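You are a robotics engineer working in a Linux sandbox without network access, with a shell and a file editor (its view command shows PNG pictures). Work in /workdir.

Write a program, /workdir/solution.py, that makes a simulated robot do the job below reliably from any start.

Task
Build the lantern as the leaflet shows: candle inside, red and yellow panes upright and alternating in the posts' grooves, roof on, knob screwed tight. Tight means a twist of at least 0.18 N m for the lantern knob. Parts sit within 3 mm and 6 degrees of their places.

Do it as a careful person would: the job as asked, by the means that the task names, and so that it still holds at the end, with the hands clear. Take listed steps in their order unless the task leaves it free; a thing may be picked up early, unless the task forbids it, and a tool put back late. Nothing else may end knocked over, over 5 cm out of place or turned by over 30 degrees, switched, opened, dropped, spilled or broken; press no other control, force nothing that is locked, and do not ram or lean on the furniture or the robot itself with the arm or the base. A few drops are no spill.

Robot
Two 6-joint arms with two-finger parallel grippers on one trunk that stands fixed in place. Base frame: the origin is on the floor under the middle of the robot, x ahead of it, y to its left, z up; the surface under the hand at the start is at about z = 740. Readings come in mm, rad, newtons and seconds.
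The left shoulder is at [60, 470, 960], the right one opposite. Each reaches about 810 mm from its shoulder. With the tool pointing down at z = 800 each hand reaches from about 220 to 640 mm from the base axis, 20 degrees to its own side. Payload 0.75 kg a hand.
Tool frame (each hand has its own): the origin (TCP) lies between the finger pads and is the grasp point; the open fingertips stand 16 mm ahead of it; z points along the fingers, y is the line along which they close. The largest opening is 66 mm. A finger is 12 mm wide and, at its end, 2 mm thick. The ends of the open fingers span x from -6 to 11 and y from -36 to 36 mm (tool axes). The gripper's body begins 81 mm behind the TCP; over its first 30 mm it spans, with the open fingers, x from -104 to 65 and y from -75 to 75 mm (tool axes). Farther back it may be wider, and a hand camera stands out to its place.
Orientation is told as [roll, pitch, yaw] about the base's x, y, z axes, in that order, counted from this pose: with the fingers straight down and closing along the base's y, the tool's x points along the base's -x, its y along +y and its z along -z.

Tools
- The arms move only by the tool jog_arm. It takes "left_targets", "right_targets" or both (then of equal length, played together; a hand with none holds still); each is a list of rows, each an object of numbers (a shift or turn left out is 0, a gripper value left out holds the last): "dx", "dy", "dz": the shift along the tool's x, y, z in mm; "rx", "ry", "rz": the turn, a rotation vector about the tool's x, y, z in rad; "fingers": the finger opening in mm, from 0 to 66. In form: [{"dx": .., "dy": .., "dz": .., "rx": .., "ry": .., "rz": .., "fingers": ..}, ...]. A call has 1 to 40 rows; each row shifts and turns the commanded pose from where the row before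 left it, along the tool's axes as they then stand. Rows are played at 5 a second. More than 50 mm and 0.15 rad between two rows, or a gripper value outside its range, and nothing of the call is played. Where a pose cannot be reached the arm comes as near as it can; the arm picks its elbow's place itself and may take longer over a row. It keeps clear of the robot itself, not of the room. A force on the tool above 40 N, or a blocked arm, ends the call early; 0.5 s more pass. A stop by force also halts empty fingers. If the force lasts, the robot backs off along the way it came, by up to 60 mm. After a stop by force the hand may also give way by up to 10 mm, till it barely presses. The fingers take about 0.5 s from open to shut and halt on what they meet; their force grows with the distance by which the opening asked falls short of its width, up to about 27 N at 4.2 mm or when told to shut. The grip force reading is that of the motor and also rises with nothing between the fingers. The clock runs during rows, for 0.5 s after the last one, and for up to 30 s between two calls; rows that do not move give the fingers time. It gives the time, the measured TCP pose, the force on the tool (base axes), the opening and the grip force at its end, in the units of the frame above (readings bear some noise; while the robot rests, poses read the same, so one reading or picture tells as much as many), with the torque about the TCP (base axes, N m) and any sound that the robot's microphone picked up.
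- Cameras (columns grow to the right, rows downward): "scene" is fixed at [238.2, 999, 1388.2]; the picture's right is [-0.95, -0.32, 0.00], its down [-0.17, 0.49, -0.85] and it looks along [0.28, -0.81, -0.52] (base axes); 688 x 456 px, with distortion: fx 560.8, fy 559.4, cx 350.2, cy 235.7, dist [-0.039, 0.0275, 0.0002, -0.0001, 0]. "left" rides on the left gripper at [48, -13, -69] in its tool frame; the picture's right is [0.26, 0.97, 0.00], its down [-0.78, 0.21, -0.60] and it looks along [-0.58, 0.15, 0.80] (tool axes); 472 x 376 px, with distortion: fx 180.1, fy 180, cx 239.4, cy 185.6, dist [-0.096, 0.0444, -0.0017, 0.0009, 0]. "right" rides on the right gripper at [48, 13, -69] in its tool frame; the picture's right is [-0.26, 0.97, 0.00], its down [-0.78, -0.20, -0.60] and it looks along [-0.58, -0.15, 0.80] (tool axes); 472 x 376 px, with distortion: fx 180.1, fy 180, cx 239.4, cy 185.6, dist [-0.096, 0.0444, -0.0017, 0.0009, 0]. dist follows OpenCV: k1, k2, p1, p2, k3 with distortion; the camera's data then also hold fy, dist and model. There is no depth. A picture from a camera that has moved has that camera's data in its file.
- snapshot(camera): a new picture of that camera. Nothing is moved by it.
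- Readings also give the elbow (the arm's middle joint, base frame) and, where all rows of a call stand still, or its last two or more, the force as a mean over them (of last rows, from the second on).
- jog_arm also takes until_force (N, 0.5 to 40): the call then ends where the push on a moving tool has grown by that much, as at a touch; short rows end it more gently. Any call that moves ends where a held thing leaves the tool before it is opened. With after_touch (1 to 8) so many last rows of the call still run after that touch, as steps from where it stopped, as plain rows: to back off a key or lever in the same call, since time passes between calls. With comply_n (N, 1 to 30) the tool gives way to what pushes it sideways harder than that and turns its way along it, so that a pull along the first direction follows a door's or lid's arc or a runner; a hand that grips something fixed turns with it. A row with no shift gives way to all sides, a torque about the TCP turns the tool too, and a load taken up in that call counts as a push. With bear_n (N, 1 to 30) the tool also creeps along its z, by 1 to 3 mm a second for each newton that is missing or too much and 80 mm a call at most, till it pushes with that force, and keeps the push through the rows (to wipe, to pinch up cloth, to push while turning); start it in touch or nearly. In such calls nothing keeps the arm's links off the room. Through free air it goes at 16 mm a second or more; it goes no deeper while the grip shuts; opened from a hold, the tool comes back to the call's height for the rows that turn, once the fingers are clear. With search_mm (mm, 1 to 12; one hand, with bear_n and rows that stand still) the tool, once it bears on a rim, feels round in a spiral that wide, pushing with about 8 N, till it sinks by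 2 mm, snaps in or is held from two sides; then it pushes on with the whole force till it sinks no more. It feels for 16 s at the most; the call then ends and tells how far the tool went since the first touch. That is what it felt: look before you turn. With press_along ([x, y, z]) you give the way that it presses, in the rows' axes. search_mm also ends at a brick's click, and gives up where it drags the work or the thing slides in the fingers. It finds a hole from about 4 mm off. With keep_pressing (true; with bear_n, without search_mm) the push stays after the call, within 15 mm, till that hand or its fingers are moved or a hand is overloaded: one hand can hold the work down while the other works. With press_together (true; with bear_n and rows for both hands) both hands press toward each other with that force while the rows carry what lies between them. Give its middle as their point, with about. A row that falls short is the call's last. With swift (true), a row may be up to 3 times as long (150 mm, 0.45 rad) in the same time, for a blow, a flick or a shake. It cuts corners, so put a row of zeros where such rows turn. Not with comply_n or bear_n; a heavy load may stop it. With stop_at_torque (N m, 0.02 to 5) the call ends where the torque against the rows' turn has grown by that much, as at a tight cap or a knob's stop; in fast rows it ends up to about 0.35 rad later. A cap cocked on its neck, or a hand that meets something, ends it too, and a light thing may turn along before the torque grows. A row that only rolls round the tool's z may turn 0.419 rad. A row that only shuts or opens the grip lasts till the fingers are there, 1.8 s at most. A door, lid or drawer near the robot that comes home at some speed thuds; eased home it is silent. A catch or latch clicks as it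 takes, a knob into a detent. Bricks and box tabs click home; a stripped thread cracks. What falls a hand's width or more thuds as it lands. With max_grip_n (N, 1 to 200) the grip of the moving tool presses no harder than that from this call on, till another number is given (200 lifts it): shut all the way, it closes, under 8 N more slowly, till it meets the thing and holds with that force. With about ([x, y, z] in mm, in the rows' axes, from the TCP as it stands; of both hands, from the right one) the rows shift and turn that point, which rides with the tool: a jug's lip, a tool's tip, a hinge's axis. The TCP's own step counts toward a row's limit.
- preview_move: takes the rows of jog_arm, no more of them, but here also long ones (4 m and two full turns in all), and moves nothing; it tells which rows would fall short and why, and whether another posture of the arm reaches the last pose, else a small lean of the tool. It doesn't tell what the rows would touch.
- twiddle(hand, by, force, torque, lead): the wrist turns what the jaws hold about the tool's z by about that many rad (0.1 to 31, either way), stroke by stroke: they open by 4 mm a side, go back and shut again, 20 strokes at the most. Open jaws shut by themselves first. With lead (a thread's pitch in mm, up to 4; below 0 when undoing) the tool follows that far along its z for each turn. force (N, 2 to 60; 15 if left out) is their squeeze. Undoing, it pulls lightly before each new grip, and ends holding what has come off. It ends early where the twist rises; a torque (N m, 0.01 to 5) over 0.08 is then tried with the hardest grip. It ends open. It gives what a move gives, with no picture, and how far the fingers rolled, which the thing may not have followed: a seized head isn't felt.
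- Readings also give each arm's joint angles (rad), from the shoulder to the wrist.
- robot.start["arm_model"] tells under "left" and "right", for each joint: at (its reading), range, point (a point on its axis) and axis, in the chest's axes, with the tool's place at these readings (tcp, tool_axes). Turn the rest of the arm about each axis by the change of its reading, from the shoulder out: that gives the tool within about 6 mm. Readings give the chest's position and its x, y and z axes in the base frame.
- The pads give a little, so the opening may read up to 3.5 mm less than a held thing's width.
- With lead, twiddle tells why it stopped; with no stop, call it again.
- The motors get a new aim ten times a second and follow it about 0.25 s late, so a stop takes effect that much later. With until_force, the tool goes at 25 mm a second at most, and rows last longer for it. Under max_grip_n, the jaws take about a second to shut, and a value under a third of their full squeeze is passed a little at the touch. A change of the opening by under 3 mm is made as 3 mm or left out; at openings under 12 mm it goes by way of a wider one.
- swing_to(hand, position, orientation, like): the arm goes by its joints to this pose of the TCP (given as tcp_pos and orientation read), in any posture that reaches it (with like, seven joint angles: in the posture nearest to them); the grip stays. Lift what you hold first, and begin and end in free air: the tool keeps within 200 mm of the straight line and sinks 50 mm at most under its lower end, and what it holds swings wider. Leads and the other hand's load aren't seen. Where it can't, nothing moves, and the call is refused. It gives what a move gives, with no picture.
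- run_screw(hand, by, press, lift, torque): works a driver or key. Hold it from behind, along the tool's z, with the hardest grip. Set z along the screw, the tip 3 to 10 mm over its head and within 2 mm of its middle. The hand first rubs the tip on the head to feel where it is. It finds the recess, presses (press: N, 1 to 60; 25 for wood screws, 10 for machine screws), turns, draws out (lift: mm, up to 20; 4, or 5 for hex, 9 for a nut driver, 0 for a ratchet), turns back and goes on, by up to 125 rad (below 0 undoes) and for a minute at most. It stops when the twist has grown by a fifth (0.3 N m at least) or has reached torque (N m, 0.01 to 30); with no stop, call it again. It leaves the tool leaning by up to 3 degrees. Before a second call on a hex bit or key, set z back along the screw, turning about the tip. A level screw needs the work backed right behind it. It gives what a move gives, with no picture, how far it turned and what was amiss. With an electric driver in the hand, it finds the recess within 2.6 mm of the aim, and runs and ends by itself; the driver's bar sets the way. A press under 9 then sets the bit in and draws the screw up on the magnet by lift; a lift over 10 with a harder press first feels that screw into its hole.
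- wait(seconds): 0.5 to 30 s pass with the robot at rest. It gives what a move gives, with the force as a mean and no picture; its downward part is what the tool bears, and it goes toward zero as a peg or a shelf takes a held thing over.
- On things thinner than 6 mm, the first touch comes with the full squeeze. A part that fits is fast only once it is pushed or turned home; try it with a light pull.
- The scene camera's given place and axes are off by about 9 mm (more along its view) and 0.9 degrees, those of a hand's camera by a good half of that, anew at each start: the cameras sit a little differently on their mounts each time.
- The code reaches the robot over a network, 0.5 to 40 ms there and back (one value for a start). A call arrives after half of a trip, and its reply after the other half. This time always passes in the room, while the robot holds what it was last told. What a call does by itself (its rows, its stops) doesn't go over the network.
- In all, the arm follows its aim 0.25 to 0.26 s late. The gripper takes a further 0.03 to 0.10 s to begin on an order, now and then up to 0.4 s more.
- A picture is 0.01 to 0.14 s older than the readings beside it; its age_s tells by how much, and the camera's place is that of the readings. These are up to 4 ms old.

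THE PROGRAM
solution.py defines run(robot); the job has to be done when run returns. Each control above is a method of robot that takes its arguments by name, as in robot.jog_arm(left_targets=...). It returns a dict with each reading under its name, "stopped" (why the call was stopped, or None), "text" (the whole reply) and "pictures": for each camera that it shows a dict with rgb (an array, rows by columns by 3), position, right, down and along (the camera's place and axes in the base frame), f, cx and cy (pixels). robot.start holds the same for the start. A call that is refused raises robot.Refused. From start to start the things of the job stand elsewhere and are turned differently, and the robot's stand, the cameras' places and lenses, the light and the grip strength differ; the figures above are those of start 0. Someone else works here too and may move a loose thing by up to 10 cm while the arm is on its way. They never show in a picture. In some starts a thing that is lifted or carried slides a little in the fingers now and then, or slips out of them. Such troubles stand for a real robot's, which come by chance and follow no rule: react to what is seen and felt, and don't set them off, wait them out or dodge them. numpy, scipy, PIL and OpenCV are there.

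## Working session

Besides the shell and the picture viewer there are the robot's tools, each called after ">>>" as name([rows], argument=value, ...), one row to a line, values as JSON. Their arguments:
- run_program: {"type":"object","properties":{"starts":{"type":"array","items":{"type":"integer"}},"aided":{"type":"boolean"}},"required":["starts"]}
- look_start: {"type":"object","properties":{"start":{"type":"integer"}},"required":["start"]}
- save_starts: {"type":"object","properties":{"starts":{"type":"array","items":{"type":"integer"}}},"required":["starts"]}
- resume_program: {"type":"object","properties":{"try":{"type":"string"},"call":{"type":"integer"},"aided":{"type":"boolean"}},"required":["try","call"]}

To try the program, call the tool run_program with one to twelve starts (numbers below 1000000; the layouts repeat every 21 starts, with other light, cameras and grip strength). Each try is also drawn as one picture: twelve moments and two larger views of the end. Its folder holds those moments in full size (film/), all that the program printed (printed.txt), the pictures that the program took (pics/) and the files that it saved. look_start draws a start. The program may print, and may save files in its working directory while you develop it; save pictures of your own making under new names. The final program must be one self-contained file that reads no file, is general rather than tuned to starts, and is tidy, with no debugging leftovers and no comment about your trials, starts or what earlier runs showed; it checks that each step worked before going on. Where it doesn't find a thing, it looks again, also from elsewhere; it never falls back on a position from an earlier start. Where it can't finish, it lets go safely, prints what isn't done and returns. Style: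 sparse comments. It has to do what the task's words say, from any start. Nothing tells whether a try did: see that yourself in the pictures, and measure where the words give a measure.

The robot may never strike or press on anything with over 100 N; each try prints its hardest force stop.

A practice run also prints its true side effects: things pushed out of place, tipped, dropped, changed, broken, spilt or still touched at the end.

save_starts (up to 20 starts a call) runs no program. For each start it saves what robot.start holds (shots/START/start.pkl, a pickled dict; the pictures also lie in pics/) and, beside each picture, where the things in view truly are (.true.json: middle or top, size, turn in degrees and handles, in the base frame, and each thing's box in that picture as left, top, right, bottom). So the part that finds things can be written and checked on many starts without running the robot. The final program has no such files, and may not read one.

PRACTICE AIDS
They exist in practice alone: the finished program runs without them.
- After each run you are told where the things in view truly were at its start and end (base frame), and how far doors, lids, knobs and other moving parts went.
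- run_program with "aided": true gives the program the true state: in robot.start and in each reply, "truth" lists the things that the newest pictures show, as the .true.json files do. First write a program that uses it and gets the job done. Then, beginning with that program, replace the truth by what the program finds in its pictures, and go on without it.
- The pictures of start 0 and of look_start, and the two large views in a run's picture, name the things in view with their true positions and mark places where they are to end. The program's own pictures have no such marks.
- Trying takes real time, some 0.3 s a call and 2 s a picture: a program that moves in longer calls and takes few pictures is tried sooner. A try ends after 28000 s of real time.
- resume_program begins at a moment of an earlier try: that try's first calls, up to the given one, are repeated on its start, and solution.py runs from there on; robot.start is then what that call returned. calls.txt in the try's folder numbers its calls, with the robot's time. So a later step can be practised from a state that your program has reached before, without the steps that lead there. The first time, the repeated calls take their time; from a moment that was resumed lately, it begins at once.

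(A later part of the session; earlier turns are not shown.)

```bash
        side = unit(np.cross(ray, along)) * norm(ray)[:, None] / view.f[0]
        outward = (shape.n1[edge] + shape.n2[edge]) @ T[:3, :3].T * .03
        hit, colour = cast([(shape, T), *others], eye,
                           np.vstack([ray + outward] + [ray + k * side for k in (.7, -.7, 2, -2)]))
        colour = colour.reshape(5, len(ray), 3)
        step = (colour[1] - colour[2]) @ TONE
        normal = unit(view.project(W + .1 * along) - uv)[:, ::-1] * [-1, 1]
        normal *= np.sign(((view.project(W + side) - uv) * normal).sum(1))[:, None]
        clean = np.nan_to_num(norm(colour[3] - colour[1]) + norm(colour[4] - colour[2]), nan=9) < .25
        keep = ((1 - hit[:len(ray)]) * norm(ray) < .3) & (np.nan_to_num(norm(step)) > .11)
        self.edge, self.t, self.X, self.uv, self.normal, self.step, self.clean = (
            v[keep] for v in (edge, t, X, uv, normal, step, clean))
        self.found, self.weight = self.uv, np.zeros(len(self.uv))

    def __len__(self):
        return len(self.uv)

    def agreement(self, view, uv, blur, pick=slice(None)):
        """How well the steps show at uv (trials x points x 2), from 0 to 1 for each trial."""
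        image = cv2.GaussianBlur(view.tone, (0, 0), blur)
        normal, step = self.normal[pick] * blur, self.step[pick]
        seen = sample(image, uv + normal) - sample(image, uv - normal)
        along = (seen * unit(step)).sum(-1)
        return (np.clip(along / (.35 * norm(step)), 0, 1) * np.clip(along / (norm(seen) + 1e-6), 0, 1)
                * view.sees(uv)).mean(-1)

    def match(self, view, reach, around=None):
        """Finds each point's step within reach pixels along its normal."""
        around = self.uv if around is None else around
        s = np.arange(-reach - 1.5, reach + 1.51, .5)
        tangent = self.normal[:, ::-1] * [1, -1]
        uv = (around[:, None, None] + s[None, :, None, None] * self.normal[:, None, None]
              + np.array([-1., 0, 1])[None, None, :, None] * tangent[:, None, None])
        profile = sample(view.tone, uv).mean(2)
        seen, s = profile[:, 3:] - profile[:, :-3], (s[3:] + s[:-3]) / 2
        along = np.einsum('nsc,nc->ns', seen, unit(self.step))
        strength = np.minimum(along, .5 * norm(self.step)[:, None]) * np.clip(along / (norm(seen) + 1e-6), 0, 1)
        peak = (along[:, 1:-1] >= along[:, :-2]) & (along[:, 1:-1] > along[:, 2:])
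        score = np.where(peak, strength[:, 1:-1] * (1 - .5 * (s[1:-1] / (reach + .5)) ** 2), 0)
        i, j = np.arange(len(self)), score.argmax(1) + 1
        a, b, c = along[i, j - 1], along[i, j], along[i, j + 1]
        offset = s[j] + .25 * np.clip((a - c) / np.minimum(a - 2 * b + c, -1e-6), -1, 1)
        self.found = around + offset[:, None] * self.normal
        self.weight = np.clip((score[i, j - 1] - .025) / .06, 0, 1) * np.where(self.clean, 1, .3) * view.sees(self.found)

    def misses(self, view, T):
        return ((view.project(apply(T, self.X)) - self.found) * self.normal).sum(1)


# ---------------------------------------------------------------- what is known

class Belief:
    """One Gaussian over the arms' errors and the poses of all things, in named blocks."""

    def __init__(self):
        self.x, self.P, self.blocks = np.zeros(0), np.zeros((0, 0)), {}

    def reset(self, name, sigma):
        if name not in self.blocks:
            self.blocks[name] = np.arange(len(sigma)) + len(self.x)
            self.x, self.P = np.pad(self.x, (0, len(sigma))), np.pad(self.P, (0, len(sigma)))
        i = self.blocks[name]
        self.x[i] = self.P[i, :] = self.P[:, i] = 0
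        self.loosen(name, sigma)

    def loosen(self, name, sigma):
        i = self.blocks[name]
        self.P[i, i] += np.square(sigma)

    def __getitem__(self, name):
        return self.x[self.blocks[name]]

    def slopes(self, pose, names):
        """The twist of pose() per unit of each state."""
        J, start = np.zeros((6, len(self.x))), pose()
        for i in np.concatenate([self.blocks[n] for n in names]):
            if self.P[i, i] > 0:
                self.x[i] += 1e-5
                moved = pose()
                self.x[i] -= 1e-5
                S = moved[:3, :3] @ start[:3, :3].T
                J[:, i] = np.r_[moved[:3, 3] - start[:3, 3], S[2, 1], S[0, 2], S[1, 0]] * 1e5
        return J


class Body:
    """A thing whose pose is that of its holder (None for the room), a seat on it and a small unknown rest."""

    def __init__(self, belief, name, shape):
        self.belief, self.name, self.shape = belief, name, shape
        self.holder = self.seat = None
        self.fit, self.points = 0.0, 0

    def put(self, holder, seat, sigma):
        self.holder, self.seat = holder, seat
        self.belief.reset(self.name, sigma)

    def loosen(self, sigma):
        self.belief.loosen(self.name, sigma)

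    def local(self):
        d = self.belief[self.name]
        return self.seat @ tf(d[:3], mat(d[3:]))

    def pose(self):
        return self.local() if self.holder is None else self.holder.pose() @ self.local()

    def names(self):
        return [self.name] + ([] if self.holder is None else self.holder.names())

    def seen(self, fit=.6, points=12):
        return self.fit >= fit and self.points >= points


def relative_slopes(belief, camera, body, camera_slopes):
    """Twist of the body against the camera, about the body's origin, per unit of each state."""
    J = belief.slopes(body.pose, body.names()) - camera_slopes
    J[:3] -= np.cross(camera_slopes[3:].T, body.pose()[:3, 3] - camera.pose()[:3, 3]).T
    return J


def twist_slopes(view, T, X):
    """Pixels per unit of twist of the pose T: points x 2 x 6."""
    W = apply(T, X)
    A = view.slopes(W)
    return np.concatenate([A, np.cross((W - T[:3, 3])[:, None], A)], 2)


def search(view, outline, A, spread):
    """The likeliest pixel places of an outline whose pose has the covariance spread."""
    pick = slice(None, None, len(outline) // 120 + 1)
    values, vectors = np.linalg.eigh(spread)
    root = vectors * np.sqrt(np.maximum(values, 0))
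    B = A[pick] @ root
    rng = np.random.default_rng(0)
    mean, cov = np.zeros(6), np.eye(6) * 1.4
    for count, blur in ((2500, 2.2), (700, 1.7), (400, 1.3), (300, 1.0)):
        trials = np.vstack([mean, rng.multivariate_normal(mean, cov, count)])
        score = outline.agreement(view, outline.uv[pick] + np.einsum('nck,hk->hnc', B, trials), blur, pick)
        order = np.argsort(.004 * (trials ** 2).sum(1) - score)
        mean = trials[order[0]]
        near = trials[order[:25]] - mean
        cov = np.linalg.inv(np.linalg.inv(near.T @ near / 25 + np.eye(6) * 1e-3)
                            + np.einsum('nck,ncl->kl', B, B) / len(B) / (1.5 * blur) ** 2)
    return outline.uv + A @ root @ mean


def absorb(belief, view, camera, bodies, backdrop):
    """Updates the belief with the edges of the bodies in one picture, leaving out those that do not fit."""
    x0, bodies = belief.x.copy(), list(bodies)
    for body in bodies:
        body.fit, body.points = 0.0, 0
    while bodies:
        belief.x = x0.copy()
        H, outlines = fit_edges(belief, view, camera, bodies, backdrop)
        for body in bodies:
            outline = outlines.get(body)
            body.points = len(outline) if outline else 0
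            good = (outline.weight > 0) & (np.abs(outline.misses(view, body.pose())) < 1) if outline else 0.0
            body.fit = np.mean(good)
        bad = [b for b in outlines if b.fit < .45]
        if not bad:
            P = np.linalg.solve(np.eye(len(H)) + belief.P @ H, belief.P)
            belief.P = (P + P.T) / 2
            view.outlines = outlines
            return
        worst = min(b.fit for b in bad)
        bodies = [b for b in outlines if b.fit >= min(.45, worst + .15)]
    belief.x = x0
    view.T, view.outlines = camera.pose(), {}


def fit_edges(belief, view, camera, bodies, backdrop):
    x0, n = belief.x.copy(), len(belief.x)
    H, outlines = np.zeros((n, n)), {}
    for stage in range(3):
        view.T = camera.pose()
        scene = {b: (b.shape, b.pose()) for b in [*backdrop, *bodies]}
        camera_slopes = belief.slopes(camera.pose, camera.names())
        outlines, slopes = {}, {}
        for body in bodies:
            outline = Outline(view, *scene[body], [v for b, v in scene.items() if b is not body])
            if len(outline) < 8:
                continue
            J = relative_slopes(belief, camera, body, camera_slopes)
            around, reach = None, (3, 2.5, 1.5)[stage]
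            if stage == 0:
                A, spread = twist_slopes(view, body.pose(), outline.X), J @ belief.P @ J.T
                if np.einsum('nck,kl,ncl->', A, spread, A) / len(A) > 1.5 ** 2:
                    around = search(view, outline, A, spread)
            outline.match(view, reach, around)
            outlines[body], slopes[body] = outline, J
        for step in range(3):
            H, g = np.zeros((n, n)), np.zeros(n)
            for body, outline in outlines.items():
                T = body.pose()
                A = np.einsum('nc,nck->nk', outline.normal, twist_slopes(view, T, outline.X))
                miss = outline.misses(view, T)
                # The points of one edge share much of their error.
                w = outline.weight / (.3 ** 2 + .2 ** 2 * np.bincount(outline.edge)[outline.edge])
                if stage or step:
                    w = w / (1 + (miss / (1.5, .8, .5)[stage]) ** 2)
                H += slopes[body].T @ (A.T @ (w[:, None] * A)) @ slopes[body]
                g += slopes[body].T @ (A.T @ (w * miss))
            belief.x = x0 + np.linalg.solve(np.eye(n) + belief.P @ H, belief.P @ (H @ (belief.x - x0) - g))
            view.T = camera.pose()
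    return H, outlines
EOF
cat > src/d_arm.py <<'EOF'
# ---------------------------------------------------------------- the arms

UPPER_ARM, FOREARM, HAND = np.array([59.55, 0, 300.0]), 300.0, 199.7
FRICTION = np.array([3.3, 11, 7, 1.5, 1.5, 5]) * 1e-3
JITTER = np.array([1.2, 1.5, 1.8, 2.5, 2.5, 2.5]) * 1e-3
LOW = np.array([-3.0, -1.7, .3, -3.0, -1.78, -2.95])
HIGH = np.array([3.0, 1.17, 2.9, 3.0, 2.14, 2.95])


class Camera:
    """A camera on a hand or in the room, with the unknown error of its mount."""

    def __init__(self, belief, name, arm, told, sigma):
        self.belief, self.name, self.arm, self.mount = belief, name, arm, told
        belief.reset(name + ' camera', sigma)

    def pose(self):
        d = self.belief[self.name + ' camera']
        T = self.mount @ tf(d[:3], mat(d[3:]))
        return T if self.arm is None else self.arm.pose() @ T

    def names(self):
        return [self.name + ' camera'] + ([] if self.arm is None else self.arm.names())


class Arm:
    """One arm. Joint vectors are readings; poses are true ones, as far as the belief knows them."""

    def __init__(self, robot, belief, name):
        self.robot, self.belief, self.name = robot, belief, name
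        self.side = 1 if name == 'left' else -1
        self.signs = np.array([-self.side, 1, 1, -self.side, 1, -self.side])
        model, chest = robot.start['arm_model'][name], robot.start['chest position']
        self.shoulder = np.round(np.add(model['point'][1], chest))
        belief.reset(name + ' zeros', [.02, .012, .012, .06, .05, .06])
        belief.reset(name + ' stand', [9, 7, 4, .004, .004])
        self.command, self.lag, self.way = None, np.zeros((2, 6)), np.zeros(6)
        self.read(robot.start)
        told = View(robot.start['pictures'][name]).told
        self.camera = Camera(belief, name, self, inv(self.chain(self.q)) @ told, [4, 4, 8, .008, .008, .008])
        self.tips = {side: Body(belief, f'{name} finger {side}', FINGERTIPS[side]) for side in (1, -1)}

    def chain(self, q):
        upper = rz(q[0]) @ ry(q[1])
        fore = upper @ ry(q[2])
        R = fore @ rz(q[3]) @ ry(q[4]) @ rz(q[5])
        return tf(self.shoulder + upper @ UPPER_ARM + fore[:, 2] * FOREARM + R[:, 2] * HAND, R)

    def unchain(self, T, like=None):
        wrist = T[:3, 3] - T[:3, 2] * HAND - self.shoulder
        upper, crook = norm(UPPER_ARM), np.arctan2(UPPER_ARM[0], UPPER_ARM[2])
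        cos = (wrist @ wrist - upper ** 2 - FOREARM ** 2) / (2 * upper * FOREARM)
        if cos > 1:
            return None
        bend, pan = np.arccos(cos), np.arctan2(wrist[1], wrist[0])
        lean = (np.arctan2(norm(wrist[:2]), wrist[2]) - crook
                - np.arctan2(FOREARM * np.sin(bend), upper + FOREARM * np.cos(bend)))
        M = (rz(pan) @ ry(lean + bend + crook)).T @ T[:3, :3]
        q = np.array([pan, lean, bend + crook, np.arctan2(M[1, 2], M[0, 2]),
                      np.arccos(np.clip(M[2, 2], -1, 1)), np.arctan2(M[2, 1], -M[2, 0])])
        if like is not None:
            flipped = np.r_[q[:3], wrap(q[3] + np.pi), -q[4], wrap(q[5] + np.pi)]
            q = min(q, flipped, key=lambda v: abs(v[3] - like[3]) + abs(v[4] - like[4]))
        return q

    def stand(self):
        d = self.belief[self.name + ' stand']
        return tf(self.shoulder + d[:3], rx(d[3]) @ ry(d[4])) @ tf(-self.shoulder)

    def pose_at(self, q):
        return self.stand() @ self.chain(q + self.belief[self.name + ' zeros'] + self.belief[self.name + ' jitter'])

    def pose(self):
        return self.pose_at(self.q)

    def names(self):
        return [self.name + part for part in (' zeros', ' stand', ' jitter')]

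    def joints_for(self, T, like=None):
        """The readings at which the tool truly has the pose T, or None."""
        q = self.unchain(inv(self.stand()) @ T, like)
        if q is not None:
            q = q - self.belief[self.name + ' zeros'] - self.belief[self.name + ' jitter']
        return q if q is not None and (q > LOW).all() and (q < HIGH).all() else None

    def read(self, reply):
        q = np.array(reply[self.name + '_joint angles'], float)[[0, 1, 3, 4, 5, 6]] * self.signs
        roll, pitch, yaw = reply[self.name + '_orientation']
        other = self.unchain(tf(reply[self.name + '_tcp_pos'], rz(yaw) @ ry(pitch) @ rx(roll) @ DOWN), q)
        self.q = q if other is None or np.abs(other - q).max() > .008 else (q + other) / 2
        self.opening = reply[self.name + '_grip_width']
        self.squeeze = reply[self.name + '_grip_force']
        self.reply = reply
        self.belief.reset(self.name + ' jitter', JITTER)

    def sag(self, q):
        """How far each joint's aim has to lead for the arm's own weight."""
        upper, fore = np.sin(q[1] + .2), np.sin(q[1] + q[2])
        forearm = rz(q[0]) @ ry(q[1] + q[2])
        load = np.cross(self.chain(q)[:3, 2], -UP)
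        pitch, roll, wrist = load @ forearm[:, 1], load @ forearm[:, 2], load @ (forearm @ rz(q[3]))[:, 1]
        return -1e-3 * np.array([0, 14 * upper + 8 * fore + 3 * pitch, 13 * fore + 2 * pitch, 6 * roll, 6 * wrist, 0])

    def aim_for(self, q, way):
        lag = np.where(way > 0, self.lag[0], np.where(way < 0, self.lag[1], self.lag.mean(0)))
        return q + self.sag(q) + way * FRICTION + lag

    def take_over(self):
        """Gives the arm an aim that is known, close to where it stands."""
        self.command = self.q + self.sag(self.q)
        T = self.chain(self.command)
        like = np.insert(self.command * self.signs, 2, 0)
        self.read(self.robot.swing_to(
            hand=self.name, position=T[:3, 3].tolist(), like=like.tolist(),
            orientation=Rotation.from_matrix(T[:3, :3] @ DOWN).as_euler('xyz').tolist()))

    def send(self, aims, fingers=None, **options):
        """Plays a list of joint aims. Returns why it was stopped, if it was."""
        if self.command is None:
            self.take_over()
        rows, last = [], self.command
        for aim in aims:
            A, B = self.chain(last), self.chain(aim)
            d = twist(A, B)
            count = int(max(norm(d[:3]) / 46, norm(d[3:]) / .14)) + 1
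            for k in range(count):
                step = inv(self.chain(last + (aim - last) * k / count)) @ self.chain(last + (aim - last) * (k + 1) / count)
                rows.append(dict(zip(('dx', 'dy', 'dz', 'rx', 'ry', 'rz'), np.r_[step[:3, 3], rv(step[:3, :3])].tolist())))
            last = aim
        if fingers is not None:
            rows[0]['fingers'] = float(fingers)
        self.command = last
        for k in range(0, len(rows), 40):
            reply = self.robot.jog_arm(**{self.name + '_targets': rows[k:k + 40]}, **options)
            self.read(reply)
            if reply['stopped']:
                self.command = None
                return reply['stopped']
        return None

    def follow(self, path, fingers=None, learn=True, **options):
        """Goes through a list of joint vectors, one a row, leading each joint by its friction."""
        aims, last, way = [], self.q, np.zeros(6)
        for k, q in enumerate(path):
            ahead = path[min(k + 1, len(path) - 1)] - last
            moving = np.abs(ahead) > 1.2e-3
            way = np.where(moving, np.sign(ahead), way)
            last = np.where(moving, q, last)
            aims.append(self.aim_for(q, way))
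        start, self.way = self.q, way
        stopped = self.send(aims, fingers, **options)
        if learn and not stopped:
            miss = np.clip(path[-1] - self.q, -.01, .01) * (np.abs(self.q - start) > 3e-3)
            self.lag += .25 * miss * np.array([way > 0, way < 0])
        return stopped

    def line(self, T, step, swing=.13):
        """Joint vectors along the straight way to T, slowing down at its end."""
        start = self.pose()
        d = twist(start, T)
        count = int(max(norm(d[:3]) / step, norm(d[3:]) / swing)) + 1
        shares = np.r_[np.arange(1, count), [count - .3, count - .08] if count > 1 or norm(d[:3]) > 6 else [], count] / count
        path, like = [], self.q
        for share in shares:
            like = self.joints_for(between(start, T, share), like)
            if like is None or np.abs(like - (path[-1] if path else self.q)).max() > .6:
                raise Trouble(f'the {self.name} arm cannot reach a pose')
            path.append(like)
        return path

    def move(self, T, step=30, **options):
        return self.follow(self.line(T, step), **options)

    def settle(self, T, point=(0, 0, 0), within=1.0, tries=5, height=2.0):
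        """Nudges the tool until its point lies within so many mm, sideways, of where the pose T has it."""
        goal = self.joints_for(T, self.q)
        if goal is None:
            raise Trouble(f'the {self.name} arm cannot reach a pose')
        for _ in range(tries):
            miss = apply(self.pose_at(goal), point) - apply(self.pose(), point)
            gap = goal - self.q
            if norm(miss[:2]) < within and abs(miss[2]) < height and np.abs(gap).max() < .012:
                return True
            way = np.sign(gap) * (np.abs(gap) > np.array([1, 2, 2.5, 1.5, 2, 5]) * 1e-3)
            aim = np.where(way == 0, self.command,
                           np.where(way == self.way, self.command + .8 * gap, self.aim_for(goal - .2 * gap, way)))
            self.way = np.where(way == 0, self.way, way)
            if self.send([aim]):
                break
        return False

    def grip(self, opening, force=200):
        if self.command is None:
            self.take_over()
        return self.send([self.command] * 3, opening, max_grip_n=force)
EOF
cat > src/e_cell.py <<'EOF'
# ---------------------------------------------------------------- the work place

class Cell:
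    """The robot and everything on the table."""

    def __init__(self, robot):
        self.robot, self.belief = robot, Belief()
        self.left, self.right = self.arms = [Arm(robot, self.belief, name) for name in ('left', 'right')]
        told = View(robot.start['pictures']['scene']).told
        self.scene = Camera(self.belief, 'scene', None, told, [7, 7, 12, .014, .014, .014])
        self.bodies = []
        self.base, self.roof = self.body('base', BASE), self.body('roof', ROOF)
        self.candle, self.knob = self.body('candle', CANDLE), self.body('knob', KNOB)
        self.post_rack, self.pane_rack = self.body('post rack', POST_RACK), self.body('pane rack', PANE_RACK)
        self.posts = [self.body(f'post {k}', POST) for k in range(6)]
        self.panes = [self.body(f'pane {k}', PANES['red' if k % 2 else 'yellow']) for k in range(6)]

    def body(self, name, shape):
        self.bodies.append(Body(self.belief, name, shape))
        return self.bodies[-1]

    def placed(self):
        return [b for b in self.bodies if b.seat is not None]

    def picture(self, camera):
        view = View(self.robot.snapshot(camera=camera.name)['pictures'][camera.name])
        view.T = camera.pose()
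        return view

    def mask_fingers(self, view, arm):
        view.T = arm.camera.pose()
        view.hide([(FINGERS[side], arm.pose() @ tf((0, side * arm.opening / 2, 0))) for side in (1, -1)])

    def find_fingers(self, arm, view):
        for side, tip in arm.tips.items():
            tip.put(arm, tf((0, side * arm.opening / 2, 0)), [0, .1, 0, 0, 0, 0])
        absorb(self.belief, view, arm.camera, arm.tips.values(), [])

    def look(self, arm, bodies=None, fingers=False):
        view = self.picture(arm.camera)
        if fingers:
            self.find_fingers(arm, view)
        self.mask_fingers(view, arm)
        self.belief.loosen(arm.name + ' zeros', [3e-4] * 6)
        absorb(self.belief, view, arm.camera, self.placed() if bodies is None else bodies, self.placed())
        return view
EOF
cat > dev/build.py <<'EOF'
import glob
def build(): return '\n\n'.join(open(f).read() for f in sorted(glob.glob('/workdir/src/*.py')))
if __name__=='__main__': open('/workdir/dev/lantern.py','w').write(build())
EOF
cat > dev/dbg.py <<'EOF'
import pickle, time, os
import lantern as LN
from lantern import *
np.set_printoptions(precision=2,suppress=True,linewidth=200)
def draw(view,s=2,tint=True):
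    im=cv2.resize(view.rgb[...,::-1],None,fx=s,fy=s,interpolation=cv2.INTER_CUBIC)
    if tint:
        m=cv2.resize((~view.free).astype('uint8'),None,fx=s,fy=s); im[cv2.morphologyEx(m,cv2.MORPH_GRADIENT,np.ones((2,2)))>0]=(255,120,0)
    for b,E in getattr(view,'outlines',{}).items():
        uv=getattr(E,'final',E.uv); miss=np.abs(((uv-E.found)*E.normal).sum(1))
        for u,w,m in zip(uv,E.weight,miss):
            x,y=np.round((u+.5)*s-.5).astype(int); im[max(y,0):y+(2 if s>2 else 1),max(x,0):x+(2 if s>2 else 1)]=(0,255,0) if w>0 and m<1 else (255,0,255)
    return im
class Rec:
    """records all calls"""
    def __init__(s,robot): s.robot=robot; s.log=[('start',{},robot.start)]; s.start=robot.start; s.Refused=robot.Refused; s.truth=robot.start.get('truth'); s.n=0
    def __getattr__(s,n):
        def f(**k):
            r=getattr(s.robot,n)(**k); s.n+=1; s.log.append((n,k,r))
            if r.get('truth'): s.truth=r['truth']
            if r.get('stopped'): print('   STOP',s.n,n,r['stopped'])
            return r
        return f
    def save(s): pickle.dump(s.log,open('log.pkl','wb'))
    def true(s,name): return [(t['centre'],t['yaw'],t['tilt']) for t in s.truth if name in t['name']]
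def hook(rec,quiet=False):
    os.makedirs('ov',exist_ok=True); ab=LN.absorb
    def absorb(belief,view,camera,bodies,backdrop):
        bodies=list(bodies); ab(belief,view,camera,bodies,backdrop)
        for b,E in view.outlines.items(): E.final=view.project(apply(b.pose(),E.X))
        if bodies and 'finger' in bodies[0].name: return
        cv2.imwrite(f'ov/{rec.n:04d}_{camera.name}.jpg',draw(view,3),[1,88])
        if not quiet: print(f'  [{rec.n} {camera.name}]',' '.join(f"{b.name.replace(' ','')}:{b.fit:.2f}/{b.points}" for b in bodies if b.points))
    LN.absorb=absorb
def from_truth(c,T,s=10):
    def one(n): return [t for t in T if n in t['name']]
    sg=[s,s,0,0,0,s/100]
    for b,n in ((c.base,'base'),(c.roof,'roof'),(c.candle,'candle')):
        t=one(n)[0]; b.put(None,flat(*t['centre'][:2],np.radians(t['yaw'])),sg if n!='candle' else [s,s,0,0,0,0])
    t=one('knob')[0]; c.knob.put(None,flat(*t['centre'][:2],np.radians(t['yaw']),754)@turn(ry(np.pi/2))@lift(-20),[0,s,s,.2,0,0])
    ts=one('post'); c.post_rack.put(None,flat(*np.mean([t['centre'][:2] for t in ts],0),np.radians(ts[0]['yaw'])),sg)
    for k,p in enumerate(c.posts): p.put(c.post_rack,tf((25*(1-2*(k//3)),55*(k%3-1),22.)),[.2,.2,0,.005,.005,.02])
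    ts=one('pane'); c.pane_rack.put(None,flat(*np.mean([t['centre'][:2] for t in ts],0),np.radians(ts[0]['yaw']))@tf((0,2.4,0)),sg)
    for k,p in enumerate(c.panes): p.put(c.pane_rack,tf((93*(k%3-1),32*(2*(k//3)-1),8.),rx(.045)),[.7,.5,0,.02,.003,.01])
EOF
cd dev; python3 build.py; cat > t1.py <<'EOF'
from dbg import *; from mont import mont
import sys
class Fake:
    Refused=Exception
    def __init__(s,L): s.start=L[0][2]
    def snapshot(s,camera): return s.cur
for run in ('006_start0','006_start4'):
    L=pickle.load(open(f'../runs/{run}/log.pkl','rb')); rb=Fake(L); c=Cell(rb); from_truth(c,L[0][2]['truth']); ims=[]; n={'left':0,'right':0}
    for e in L[1:]:
        if e[0]!='snapshot':
            for a in c.arms: a.read(e[2])
            continue
        h=e[1]['camera']
        if h=='scene': continue
        n[h]+=1
        if n[h]>12 or n[h] in (2,4): continue
        a=getattr(c,h); rb.cur=e[2]; t0=time.time(); v=c.look(a,fingers=n[h]<6); ims.append(draw(v))
        if n[h] in (1,6,8,12): print(h,n[h],round(time.time()-t0,1),c.belief[h+' zeros']*57.3,c.belief[h+' stand'][:3],a.camera.mount[:3,:3]@c.belief[h+' camera'][:3],' '.join(f"{b.name.replace(' ','')}:{b.fit:.2f}" for b in c.bodies if b.points))
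    for b in c.bodies[:6]: print(b.name,c.belief[b.name],end='; ')
    print()
    if run=='006_start0': mont([ims[i][:560] for i in (4,5,11,13)],'../tmp/m.png',2,.9)
EOF
python3 t1.py
```

```text
left 1 0.8 [ 0.54 -0.05 -0.05 -3.77  2.72  2.14] [5.58 2.85 1.29] [-3.71 -1.43  0.3 ] roof:0.85 postrack:0.97 post0:0.77 post1:0.61 post2:0.94 post3:0.00 post4:0.14 post5:0.59
left 6 0.5 [ 0.9   0.03 -0.21 -3.36  2.85  3.1 ] [ 7.23  2.23 -0.07] [-3.54 -1.23  0.31] base:0.98 roof:0.94 candle:0.73 knob:0.30 panerack:0.93
left 8 0.4 [ 0.91  0.27 -0.3  -3.44  2.65  3.3 ] [6.26 3.41 2.93] [-3.44 -1.46  0.4 ] base:0.97 postrack:0.99 post0:0.52 post1:0.62 post2:0.82 post3:0.94 post4:0.97 post5:0.96
left 12 0.6 [ 1.    0.52 -0.45 -3.46  2.7   3.41] [6.6  2.81 3.48] [-3.39 -1.47  0.33] base:0.95 roof:0.82 candle:0.72 knob:0.63 postrack:0.91 panerack:0.97 post1:0.96 post2:1.00 post3:1.00 post4:0.52 post5:0.41 pane3:0.83 pane4:0.40 pane5:0.83
right 1 0.2 [-0.82  0.37  0.19  1.66 -0.84  0.4 ] [ 0.66 -3.01 -1.55] [  2.43  -0.15 -10.54] panerack:1.00 pane5:0.75
right 6 1.2 [-0.33 -0.1  -0.38  1.19 -0.84  1.31] [-3.14 -3.77  0.47] [  2.27  -0.31 -10.75] base:0.96 roof:0.94 candle:0.66 knob:1.00 panerack:1.00 post5:1.00 pane0:0.66 pane1:1.00 pane2:0.32 pane3:0.79 pane4:0.71 pane5:0.77
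right 8 1.1 [-0.27 -0.18 -0.35  1.24 -0.61  1.33] [-2.96 -3.55  1.97] [  2.83  -0.09 -10.38] base:0.99 candle:0.73 knob:0.90 postrack:1.00 panerack:0.99 post0:1.00 post2:0.95 post3:0.82 post4:1.00 post5:1.00 pane0:0.69 pane1:0.85 pane2:0.08 pane3:0.86 pane4:0.63 pane5:0.80
right 12 0.5 [-0.24  0.03 -0.49  1.13 -0.37  1.43] [-2.85 -3.62  2.62] [  3.26  -0.31 -10.18] base:0.98 roof:0.80 postrack:1.00 panerack:0.99 post5:1.00 pane0:0.68 pane1:1.00 pane3:0.84 pane4:0.79
base [-1.18  0.22  0.    0.    0.    0.  ]; roof [-1.83 -0.91  0.    0.    0.    0.  ]; candle [-0.24 -1.58  0.    0.    0.    0.  ]; knob [0.   0.06 0.1  0.02 0.   0.  ]; post rack [ 1.51 -0.77  0.    0.    0.    0.01]; pane rack [ 0.13 -0.83  0.    0.    0.   -0.  ]; 
left 1 1.4 [ 0.26  0.02  0.02 -1.9   0.86  2.15] [0.7  1.82 0.18] [ -1.5   -1.61 -10.23] base:0.98 roof:0.89 postrack:0.98 post0:0.71 post1:0.84 post2:0.40 post3:0.07 post4:0.48 post5:0.43
left 6 1.2 [ 0.49 -0.34 -0.09 -1.68  1.07  3.04] [ 2.44  1.58 -2.74] [ -1.76  -1.74 -10.36] base:0.92 candle:0.61 knob:0.74 panerack:1.00 pane0:0.37 pane1:0.55 pane2:0.41 pane3:0.70 pane4:0.70 pane5:0.69
left 8 0.4 [ 0.34 -0.2  -0.06 -1.69  0.66  3.01] [1.68 2.44 0.42] [ -1.8   -1.46 -10.39] base:0.95 roof:0.93 candle:0.78 postrack:1.00 post0:0.61 post1:0.96 post2:0.63 post3:1.00 post4:0.82 post5:0.94
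left 12 0.3 [ 0.38 -0.05 -0.15 -1.56  0.6   3.2 ] [1.49 2.58 2.11] [ -1.6   -1.47 -10.33] base:1.00 roof:0.93 candle:0.78 postrack:0.95 post0:0.79 post1:1.00 post2:0.79 post3:0.92 post4:0.60 post5:0.45
right 1 0.4 [-0.91 -0.29 -0.18  4.16  3.15 -1.15] [ 4.77 -3.83  2.28] [3.4  5.64 0.78] knob:0.83 panerack:0.99 pane1:0.52 pane2:0.12
right 6 0.8 [-1.85 -0.09  0.16  4.7   2.69 -2.43] [ 7.26 -2.37  2.74] [3.02 6.04 0.67] base:0.95 roof:0.83 candle:0.88 postrack:0.94 panerack:0.98 pane0:0.27 pane1:0.60 pane2:0.33 pane3:0.79 pane4:0.38 pane5:0.73
right 8 0.9 [-1.83  0.06  0.05  4.74  2.65 -2.39] [ 6.56 -2.7   2.97] [2.95 6.1  0.67] base:1.00 roof:0.69 candle:0.73 knob:0.62 panerack:0.99 pane0:0.63 pane1:0.88 pane2:0.42 pane3:0.79 pane4:0.55 pane5:0.70
right 12 0.3 [-1.84  0.05 -0.1   4.78  2.93 -2.4 ] [ 7.16 -2.73  0.7 ] [3.   6.24 0.69] knob:0.84 panerack:1.00 pane1:1.00 pane2:0.50 pane4:0.88 pane5:1.00
base [-0.38 -1.7   0.    0.    0.   -0.01]; roof [ 1.05 -0.72  0.    0.    0.   -0.  ]; candle [-0.18 -0.72  0.    0.    0.    0.  ]; knob [0.   1.71 2.69 0.03 0.   0.  ]; post rack [ 1.55 -1.4   0.    0.    0.   -0.  ]; pane rack [ 0.27 -1.76  0.    0.    0.    0.01]; 
```

View /workdir/tmp/m.png

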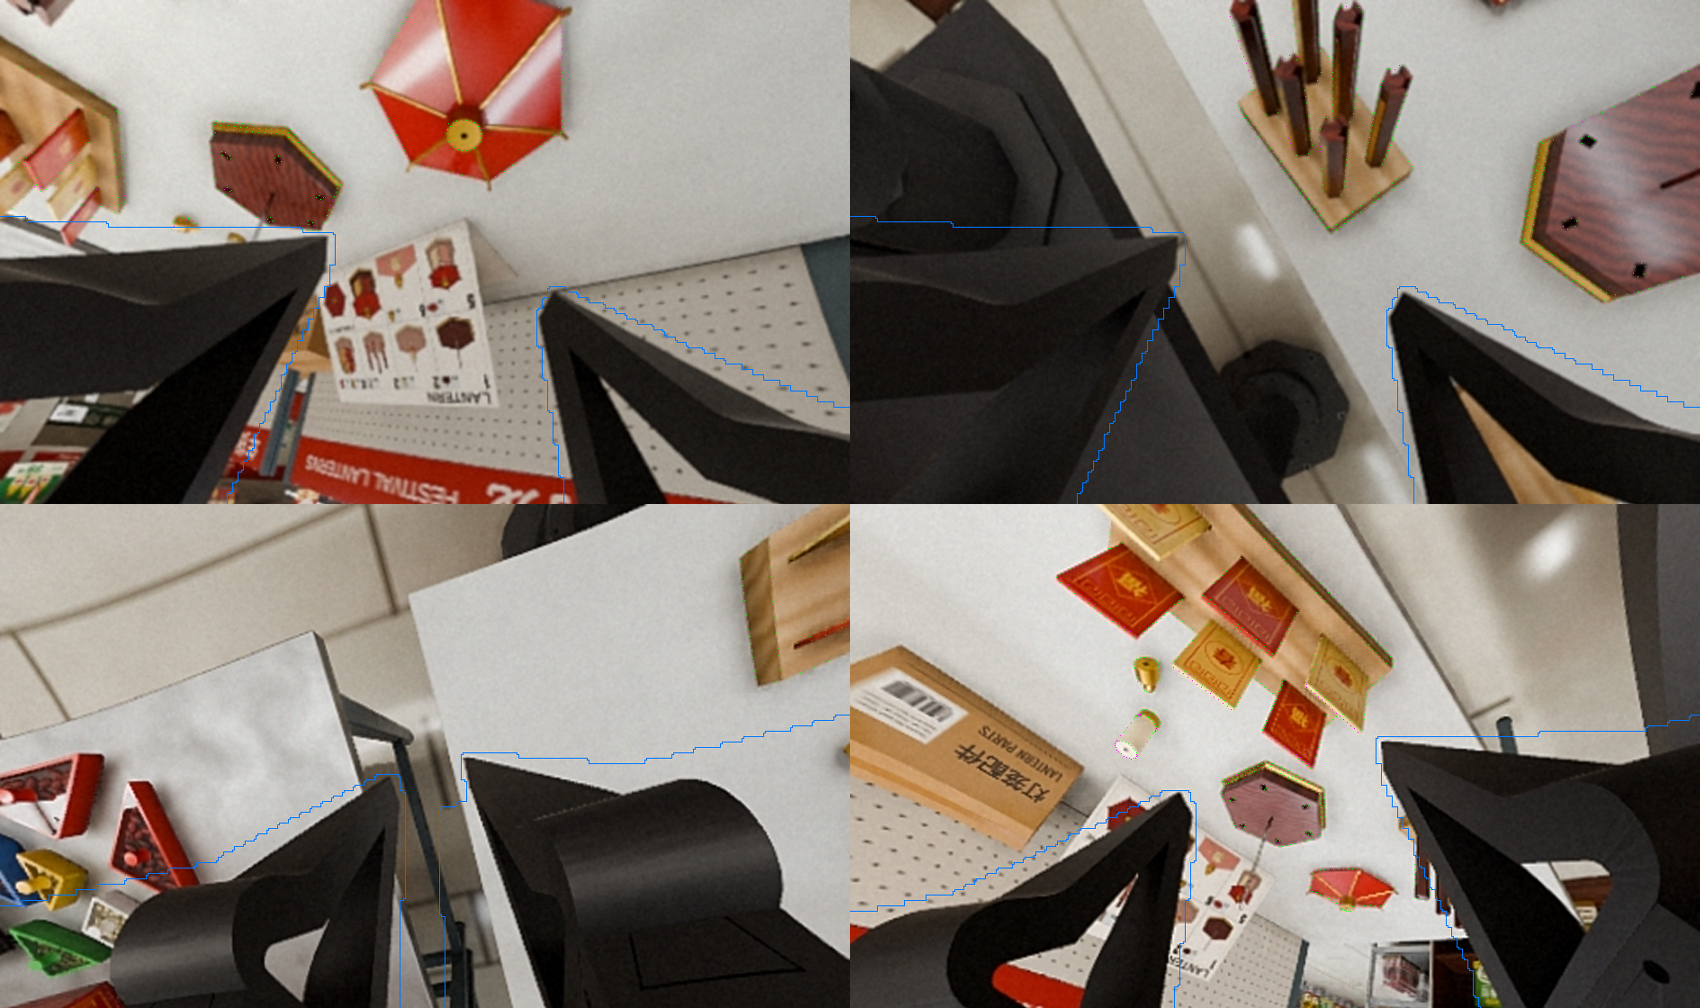

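```bash
cd /workdir; ls; ls dev src runs; cat src/a_geom.py src/b_shapes.py
```

```text
dev
pics
runs
shots
solution.py
src
start0
tmp
dev:
__pycache__
build.py
data.py
dbg.py
err1.py
err2.py
err3.py
fing.py
fing2.py
fing3.py
fr1.py
fr2.py
fr3.py
geo0.py
geo1.py
geo2.py
kin.py
lantern.py
mont.py
plot.py
t1.py
vis.py

runs:
002_start1
003_start0
004_start0
005_start0
006_start0
006_start2
006_start4
007_start0
007_start4

src:
a_geom.py
b_shapes.py
c_vision.py
d_arm.py
e_cell.py
"""Builds the festival lantern: candle, posts, panes, roof, knob. Lengths in mm, angles in rad."""
import cv2
import numpy as np
from scipy.spatial.transform import Rotation

TABLE_Z = 740.0
SIXTH = np.pi / 3
UP = np.array([0.0, 0.0, 1.0])
DOWN = np.diag([-1.0, 1.0, -1.0])


class Trouble(Exception):
    """A step did not work."""


# ---------------------------------------------------------------- geometry

def rx(a):
    c, s = np.cos(a), np.sin(a)
    return np.array([[1, 0, 0], [0, c, -s], [0, s, c]])


def ry(a):
    c, s = np.cos(a), np.sin(a)
    return np.array([[c, 0, s], [0, 1, 0], [-s, 0, c]])


def rz(a):
    c, s = np.cos(a), np.sin(a)
    return np.array([[c, -s, 0], [s, c, 0], [0, 0, 1]])


def mat(v):
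    return cv2.Rodrigues(np.array(v, float))[0]


def rv(R):
    return Rotation.from_matrix(R).as_rotvec()


def tf(p=(0, 0, 0), R=None):
    T = np.eye(4)
    T[:3, 3] = p
    if R is not None:
        T[:3, :3] = R
    return T


def turn(R):
    return tf(R=R)


def lift(z):
    return tf((0, 0, z))


def inv(T):
    return tf(-T[:3, :3].T @ T[:3, 3], T[:3, :3].T)


def apply(T, X):
    return np.asarray(X) @ T[:3, :3].T + T[:3, 3]


def flat(x, y, yaw, z=TABLE_Z):
    return tf((x, y, z), rz(yaw))


def yaw_of(T):
    return np.arctan2(T[1, 0], T[0, 0])


def twist(A, B):
    """Shift and turn, in room axes, that take pose A to pose B."""
    S = B[:3, :3] @ A[:3, :3].T
    return np.r_[B[:3, 3] - A[:3, 3], rv(S)]


def between(A, B, t):
    d = twist(A, B) * t
    return tf(A[:3, 3] + d[:3], mat(d[3:]) @ A[:3, :3])


def norm(v):
    return np.linalg.norm(v, axis=-1)


def unit(v):
    v = np.asarray(v, float)
    return v / np.maximum(norm(v), 1e-12)[..., None]


def wrap(a, period=2 * np.pi):
    return (a + period / 2) % period - period / 2


def grid(*axes):
    return np.stack(np.meshgrid(*axes, indexing='ij'), -1).reshape(-1, len(axes))


def ring(r, n, start=0.0):
    a = start + np.arange(n) * 2 * np.pi / n
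    return r * np.c_[np.cos(a), np.sin(a)]


def rect(length, width, x=0.0, y=0.0):
    return np.array([[1, -1], [1, 1], [-1, 1], [-1, -1]]) * [length / 2, width / 2] + [x, y]


class Solid:
    """A convex prism or frustum. Its edges are looked for in pictures unless it is mute."""

    def __init__(self, poly, z0, z1, colour, top=None, at=None, smooth=False, mute=False, cap=None):
        n = len(poly)
        lo = np.c_[poly, np.broadcast_to(z0, n)].astype(float)
        hi = np.c_[poly if top is None else top, np.broadcast_to(z1, n)].astype(float)
        if at is not None:
            lo, hi = apply(at, lo), apply(at, hi)
        i = np.arange(n)
        j = np.roll(i, -1)
        sides = unit(np.cross(hi[j] - lo, hi - lo[j]))
        up, down = (unit(np.cross(v[n // 3] - v[0], v[2 * n // 3] - v[0])) for v in (hi, lo))
        self.normals = np.vstack([sides, up, -down])
        self.offsets = np.r_[(sides * lo).sum(1), up @ hi[0], -down @ lo[0]]
        self.colours = np.outer(0.75 + 0.25 * np.clip(self.normals[:, 2], 0, 1), colour)
        if cap is not None:
            self.colours[n] = cap
        self.corners = np.vstack([lo, hi])
        k = 0 if mute else 3 * n
        self.a = np.vstack([hi, lo, lo[j]])[:k]
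        self.b = np.vstack([hi[j], lo[j], hi[j]])[:k]
        self.n1 = self.normals[np.r_[i, i, i]][:k]
        self.n2 = self.normals[np.r_[[n] * n, [n + 1] * n, j]][:k]
        self.smooth = np.r_[[False] * 2 * n, [smooth] * n][:k]


class Shape:
    def __init__(self, *solids):
        self.solids = solids
        for key in ('a', 'b', 'n1', 'n2', 'smooth', 'corners'):
            setattr(self, key, np.concatenate([getattr(s, key) for s in solids]))
        self.middle = (self.corners.min(0) + self.corners.max(0)) / 2
        self.radius = norm(self.corners - self.middle).max()


def cast(scene, eye, rays):
    """Where the rays eye + t * ray first hit one of the (shape, pose) pairs, and the colour there."""
    t = np.full(len(rays), 1e9)
    colour = np.ones((len(rays), 3))
    ways = unit(rays)
    for shape, T in scene:
        to_middle = apply(T, shape.middle) - eye
        near = np.flatnonzero(to_middle @ to_middle - (ways @ to_middle) ** 2 < shape.radius ** 2)
        if not len(near):
            continue
        origin = (eye - T[:3, 3]) @ T[:3, :3]
        local = (rays[near] @ T[:3, :3]).T
        for solid in shape.solids:
            slope = solid.normals @ local
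            slope[np.abs(slope) < 1e-12] = 1e-12
            u = (solid.offsets - solid.normals @ origin)[:, None] / slope
            entries = np.where(slope < 0, u, -1e9)
            enter, leave = entries.max(0), np.where(slope > 0, u, 1e9).min(0)
            hit = (enter < leave) & (leave > 0) & (enter < t[near])
            t[near[hit]] = enter[hit]
            colour[near[hit]] = solid.colours[entries[:, hit].argmax(0)]
    return t, colour
# ---------------------------------------------------------------- the parts

# Colours are relative to the white of the table; ANY stands for one that cannot be foreseen.
WOOD, GOLD, RED, PINE = (.5, .26, .22), (.82, .6, .15), (.8, .16, .1), (.9, .73, .5)
YELLOW, WAX, BLACK, GREY = (.88, .7, .32), (1.0, .95, .82), (.05, .03, .03), (.2, .19, .18)
ANY = (np.nan,) * 3

DECK, ROD_TOP, POST_RING = 29.5, 200.0, 72.0
TENON, POST_TOP = 14.0, 112.0
PANE_WIDTH, PANE_HEIGHT = 62.0, 108.0
CANDLE_HEIGHT, ROOF_HEIGHT, KNOB_HEIGHT = 70.0, 56.0, 40.0

BASE = Shape(
    Solid(ring(100, 6), 0, 5.9, GOLD), Solid(ring(92.9, 6), 5.9, DECK, WOOD),
    Solid(ring(3.4, 8), DECK, ROD_TOP, ANY, mute=True),
    *[Solid(rect(11.7, 7.6, POST_RING), DECK - 1, DECK + .02, BLACK, at=turn(rz(k * SIXTH))) for k in range(6)])
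ROOF = Shape(
    Solid(ring(104.7, 6), 9.2, 38, RED, top=ring(17, 6)), Solid(ring(17, 24), 33, ROOF_HEIGHT, GOLD, smooth=True))
POST_RACK = Shape(Solid(rect(100.2, 170), 0, 22.5, PINE))
PANE_RACK = Shape(Solid(rect(270.2, 110), 0, 20.5, PINE))
POST = Shape(
    Solid([(9, -4.3), (9, 4.3), (-1.4, 10.6), (-1.4, -10.6)], 0, POST_TOP, WOOD),
    Solid(rect(7.6, 12.4, -5.2), 0, POST_TOP, WOOD))
PANES = {name: Shape(Solid(rect(PANE_WIDTH, 3), 0, PANE_HEIGHT, colour))
         for name, colour in (('red', RED), ('yellow', YELLOW))}
CANDLE = Shape(
    Solid(ring(17, 24), 0, 12, GOLD, smooth=True), Solid(ring(16, 24), 12, CANDLE_HEIGHT, WAX, smooth=True),
    Solid(ring(3.7, 12), CANDLE_HEIGHT - 1, CANDLE_HEIGHT + .02, GREY, smooth=True))
KNOB = Shape(
    Solid(ring(14.5, 16), 0, 20, GOLD, smooth=True), Solid(ring(7, 12), 20, 36, GOLD, smooth=True))


def finger_section(side, x0, x1, y0, y1):
    return rect(x1 - x0, y1 - y0, (x0 + x1) / 2, side * (y0 + y1) / 2)


FINGERTIPS = {side: Shape(
    Solid(finger_section(side, -12, 14.4, 3, 14.8), -14, 16, GREY, top=finger_section(side, -1.4, 8.5, .1, 1.6)),
    Solid(finger_section(side, -14, 16, 2, 17), -20, -13, ANY, mute=True)) for side in (1, -1)}
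FINGERS = {side: Shape(
    Solid(finger_section(side, -26, 26, 5, 31), -48, 16, ANY, top=finger_section(side, -1.4, 8.5, 0, 1.6)),
    Solid(finger_section(side, -26, 31, 4, 29), -62, -44, ANY, top=finger_section(side, -26, 27, 4, 31)),
    Solid(finger_section(side, -26, 38, -2, 24), -85, -60, ANY)) for side in (1, -1)}
```

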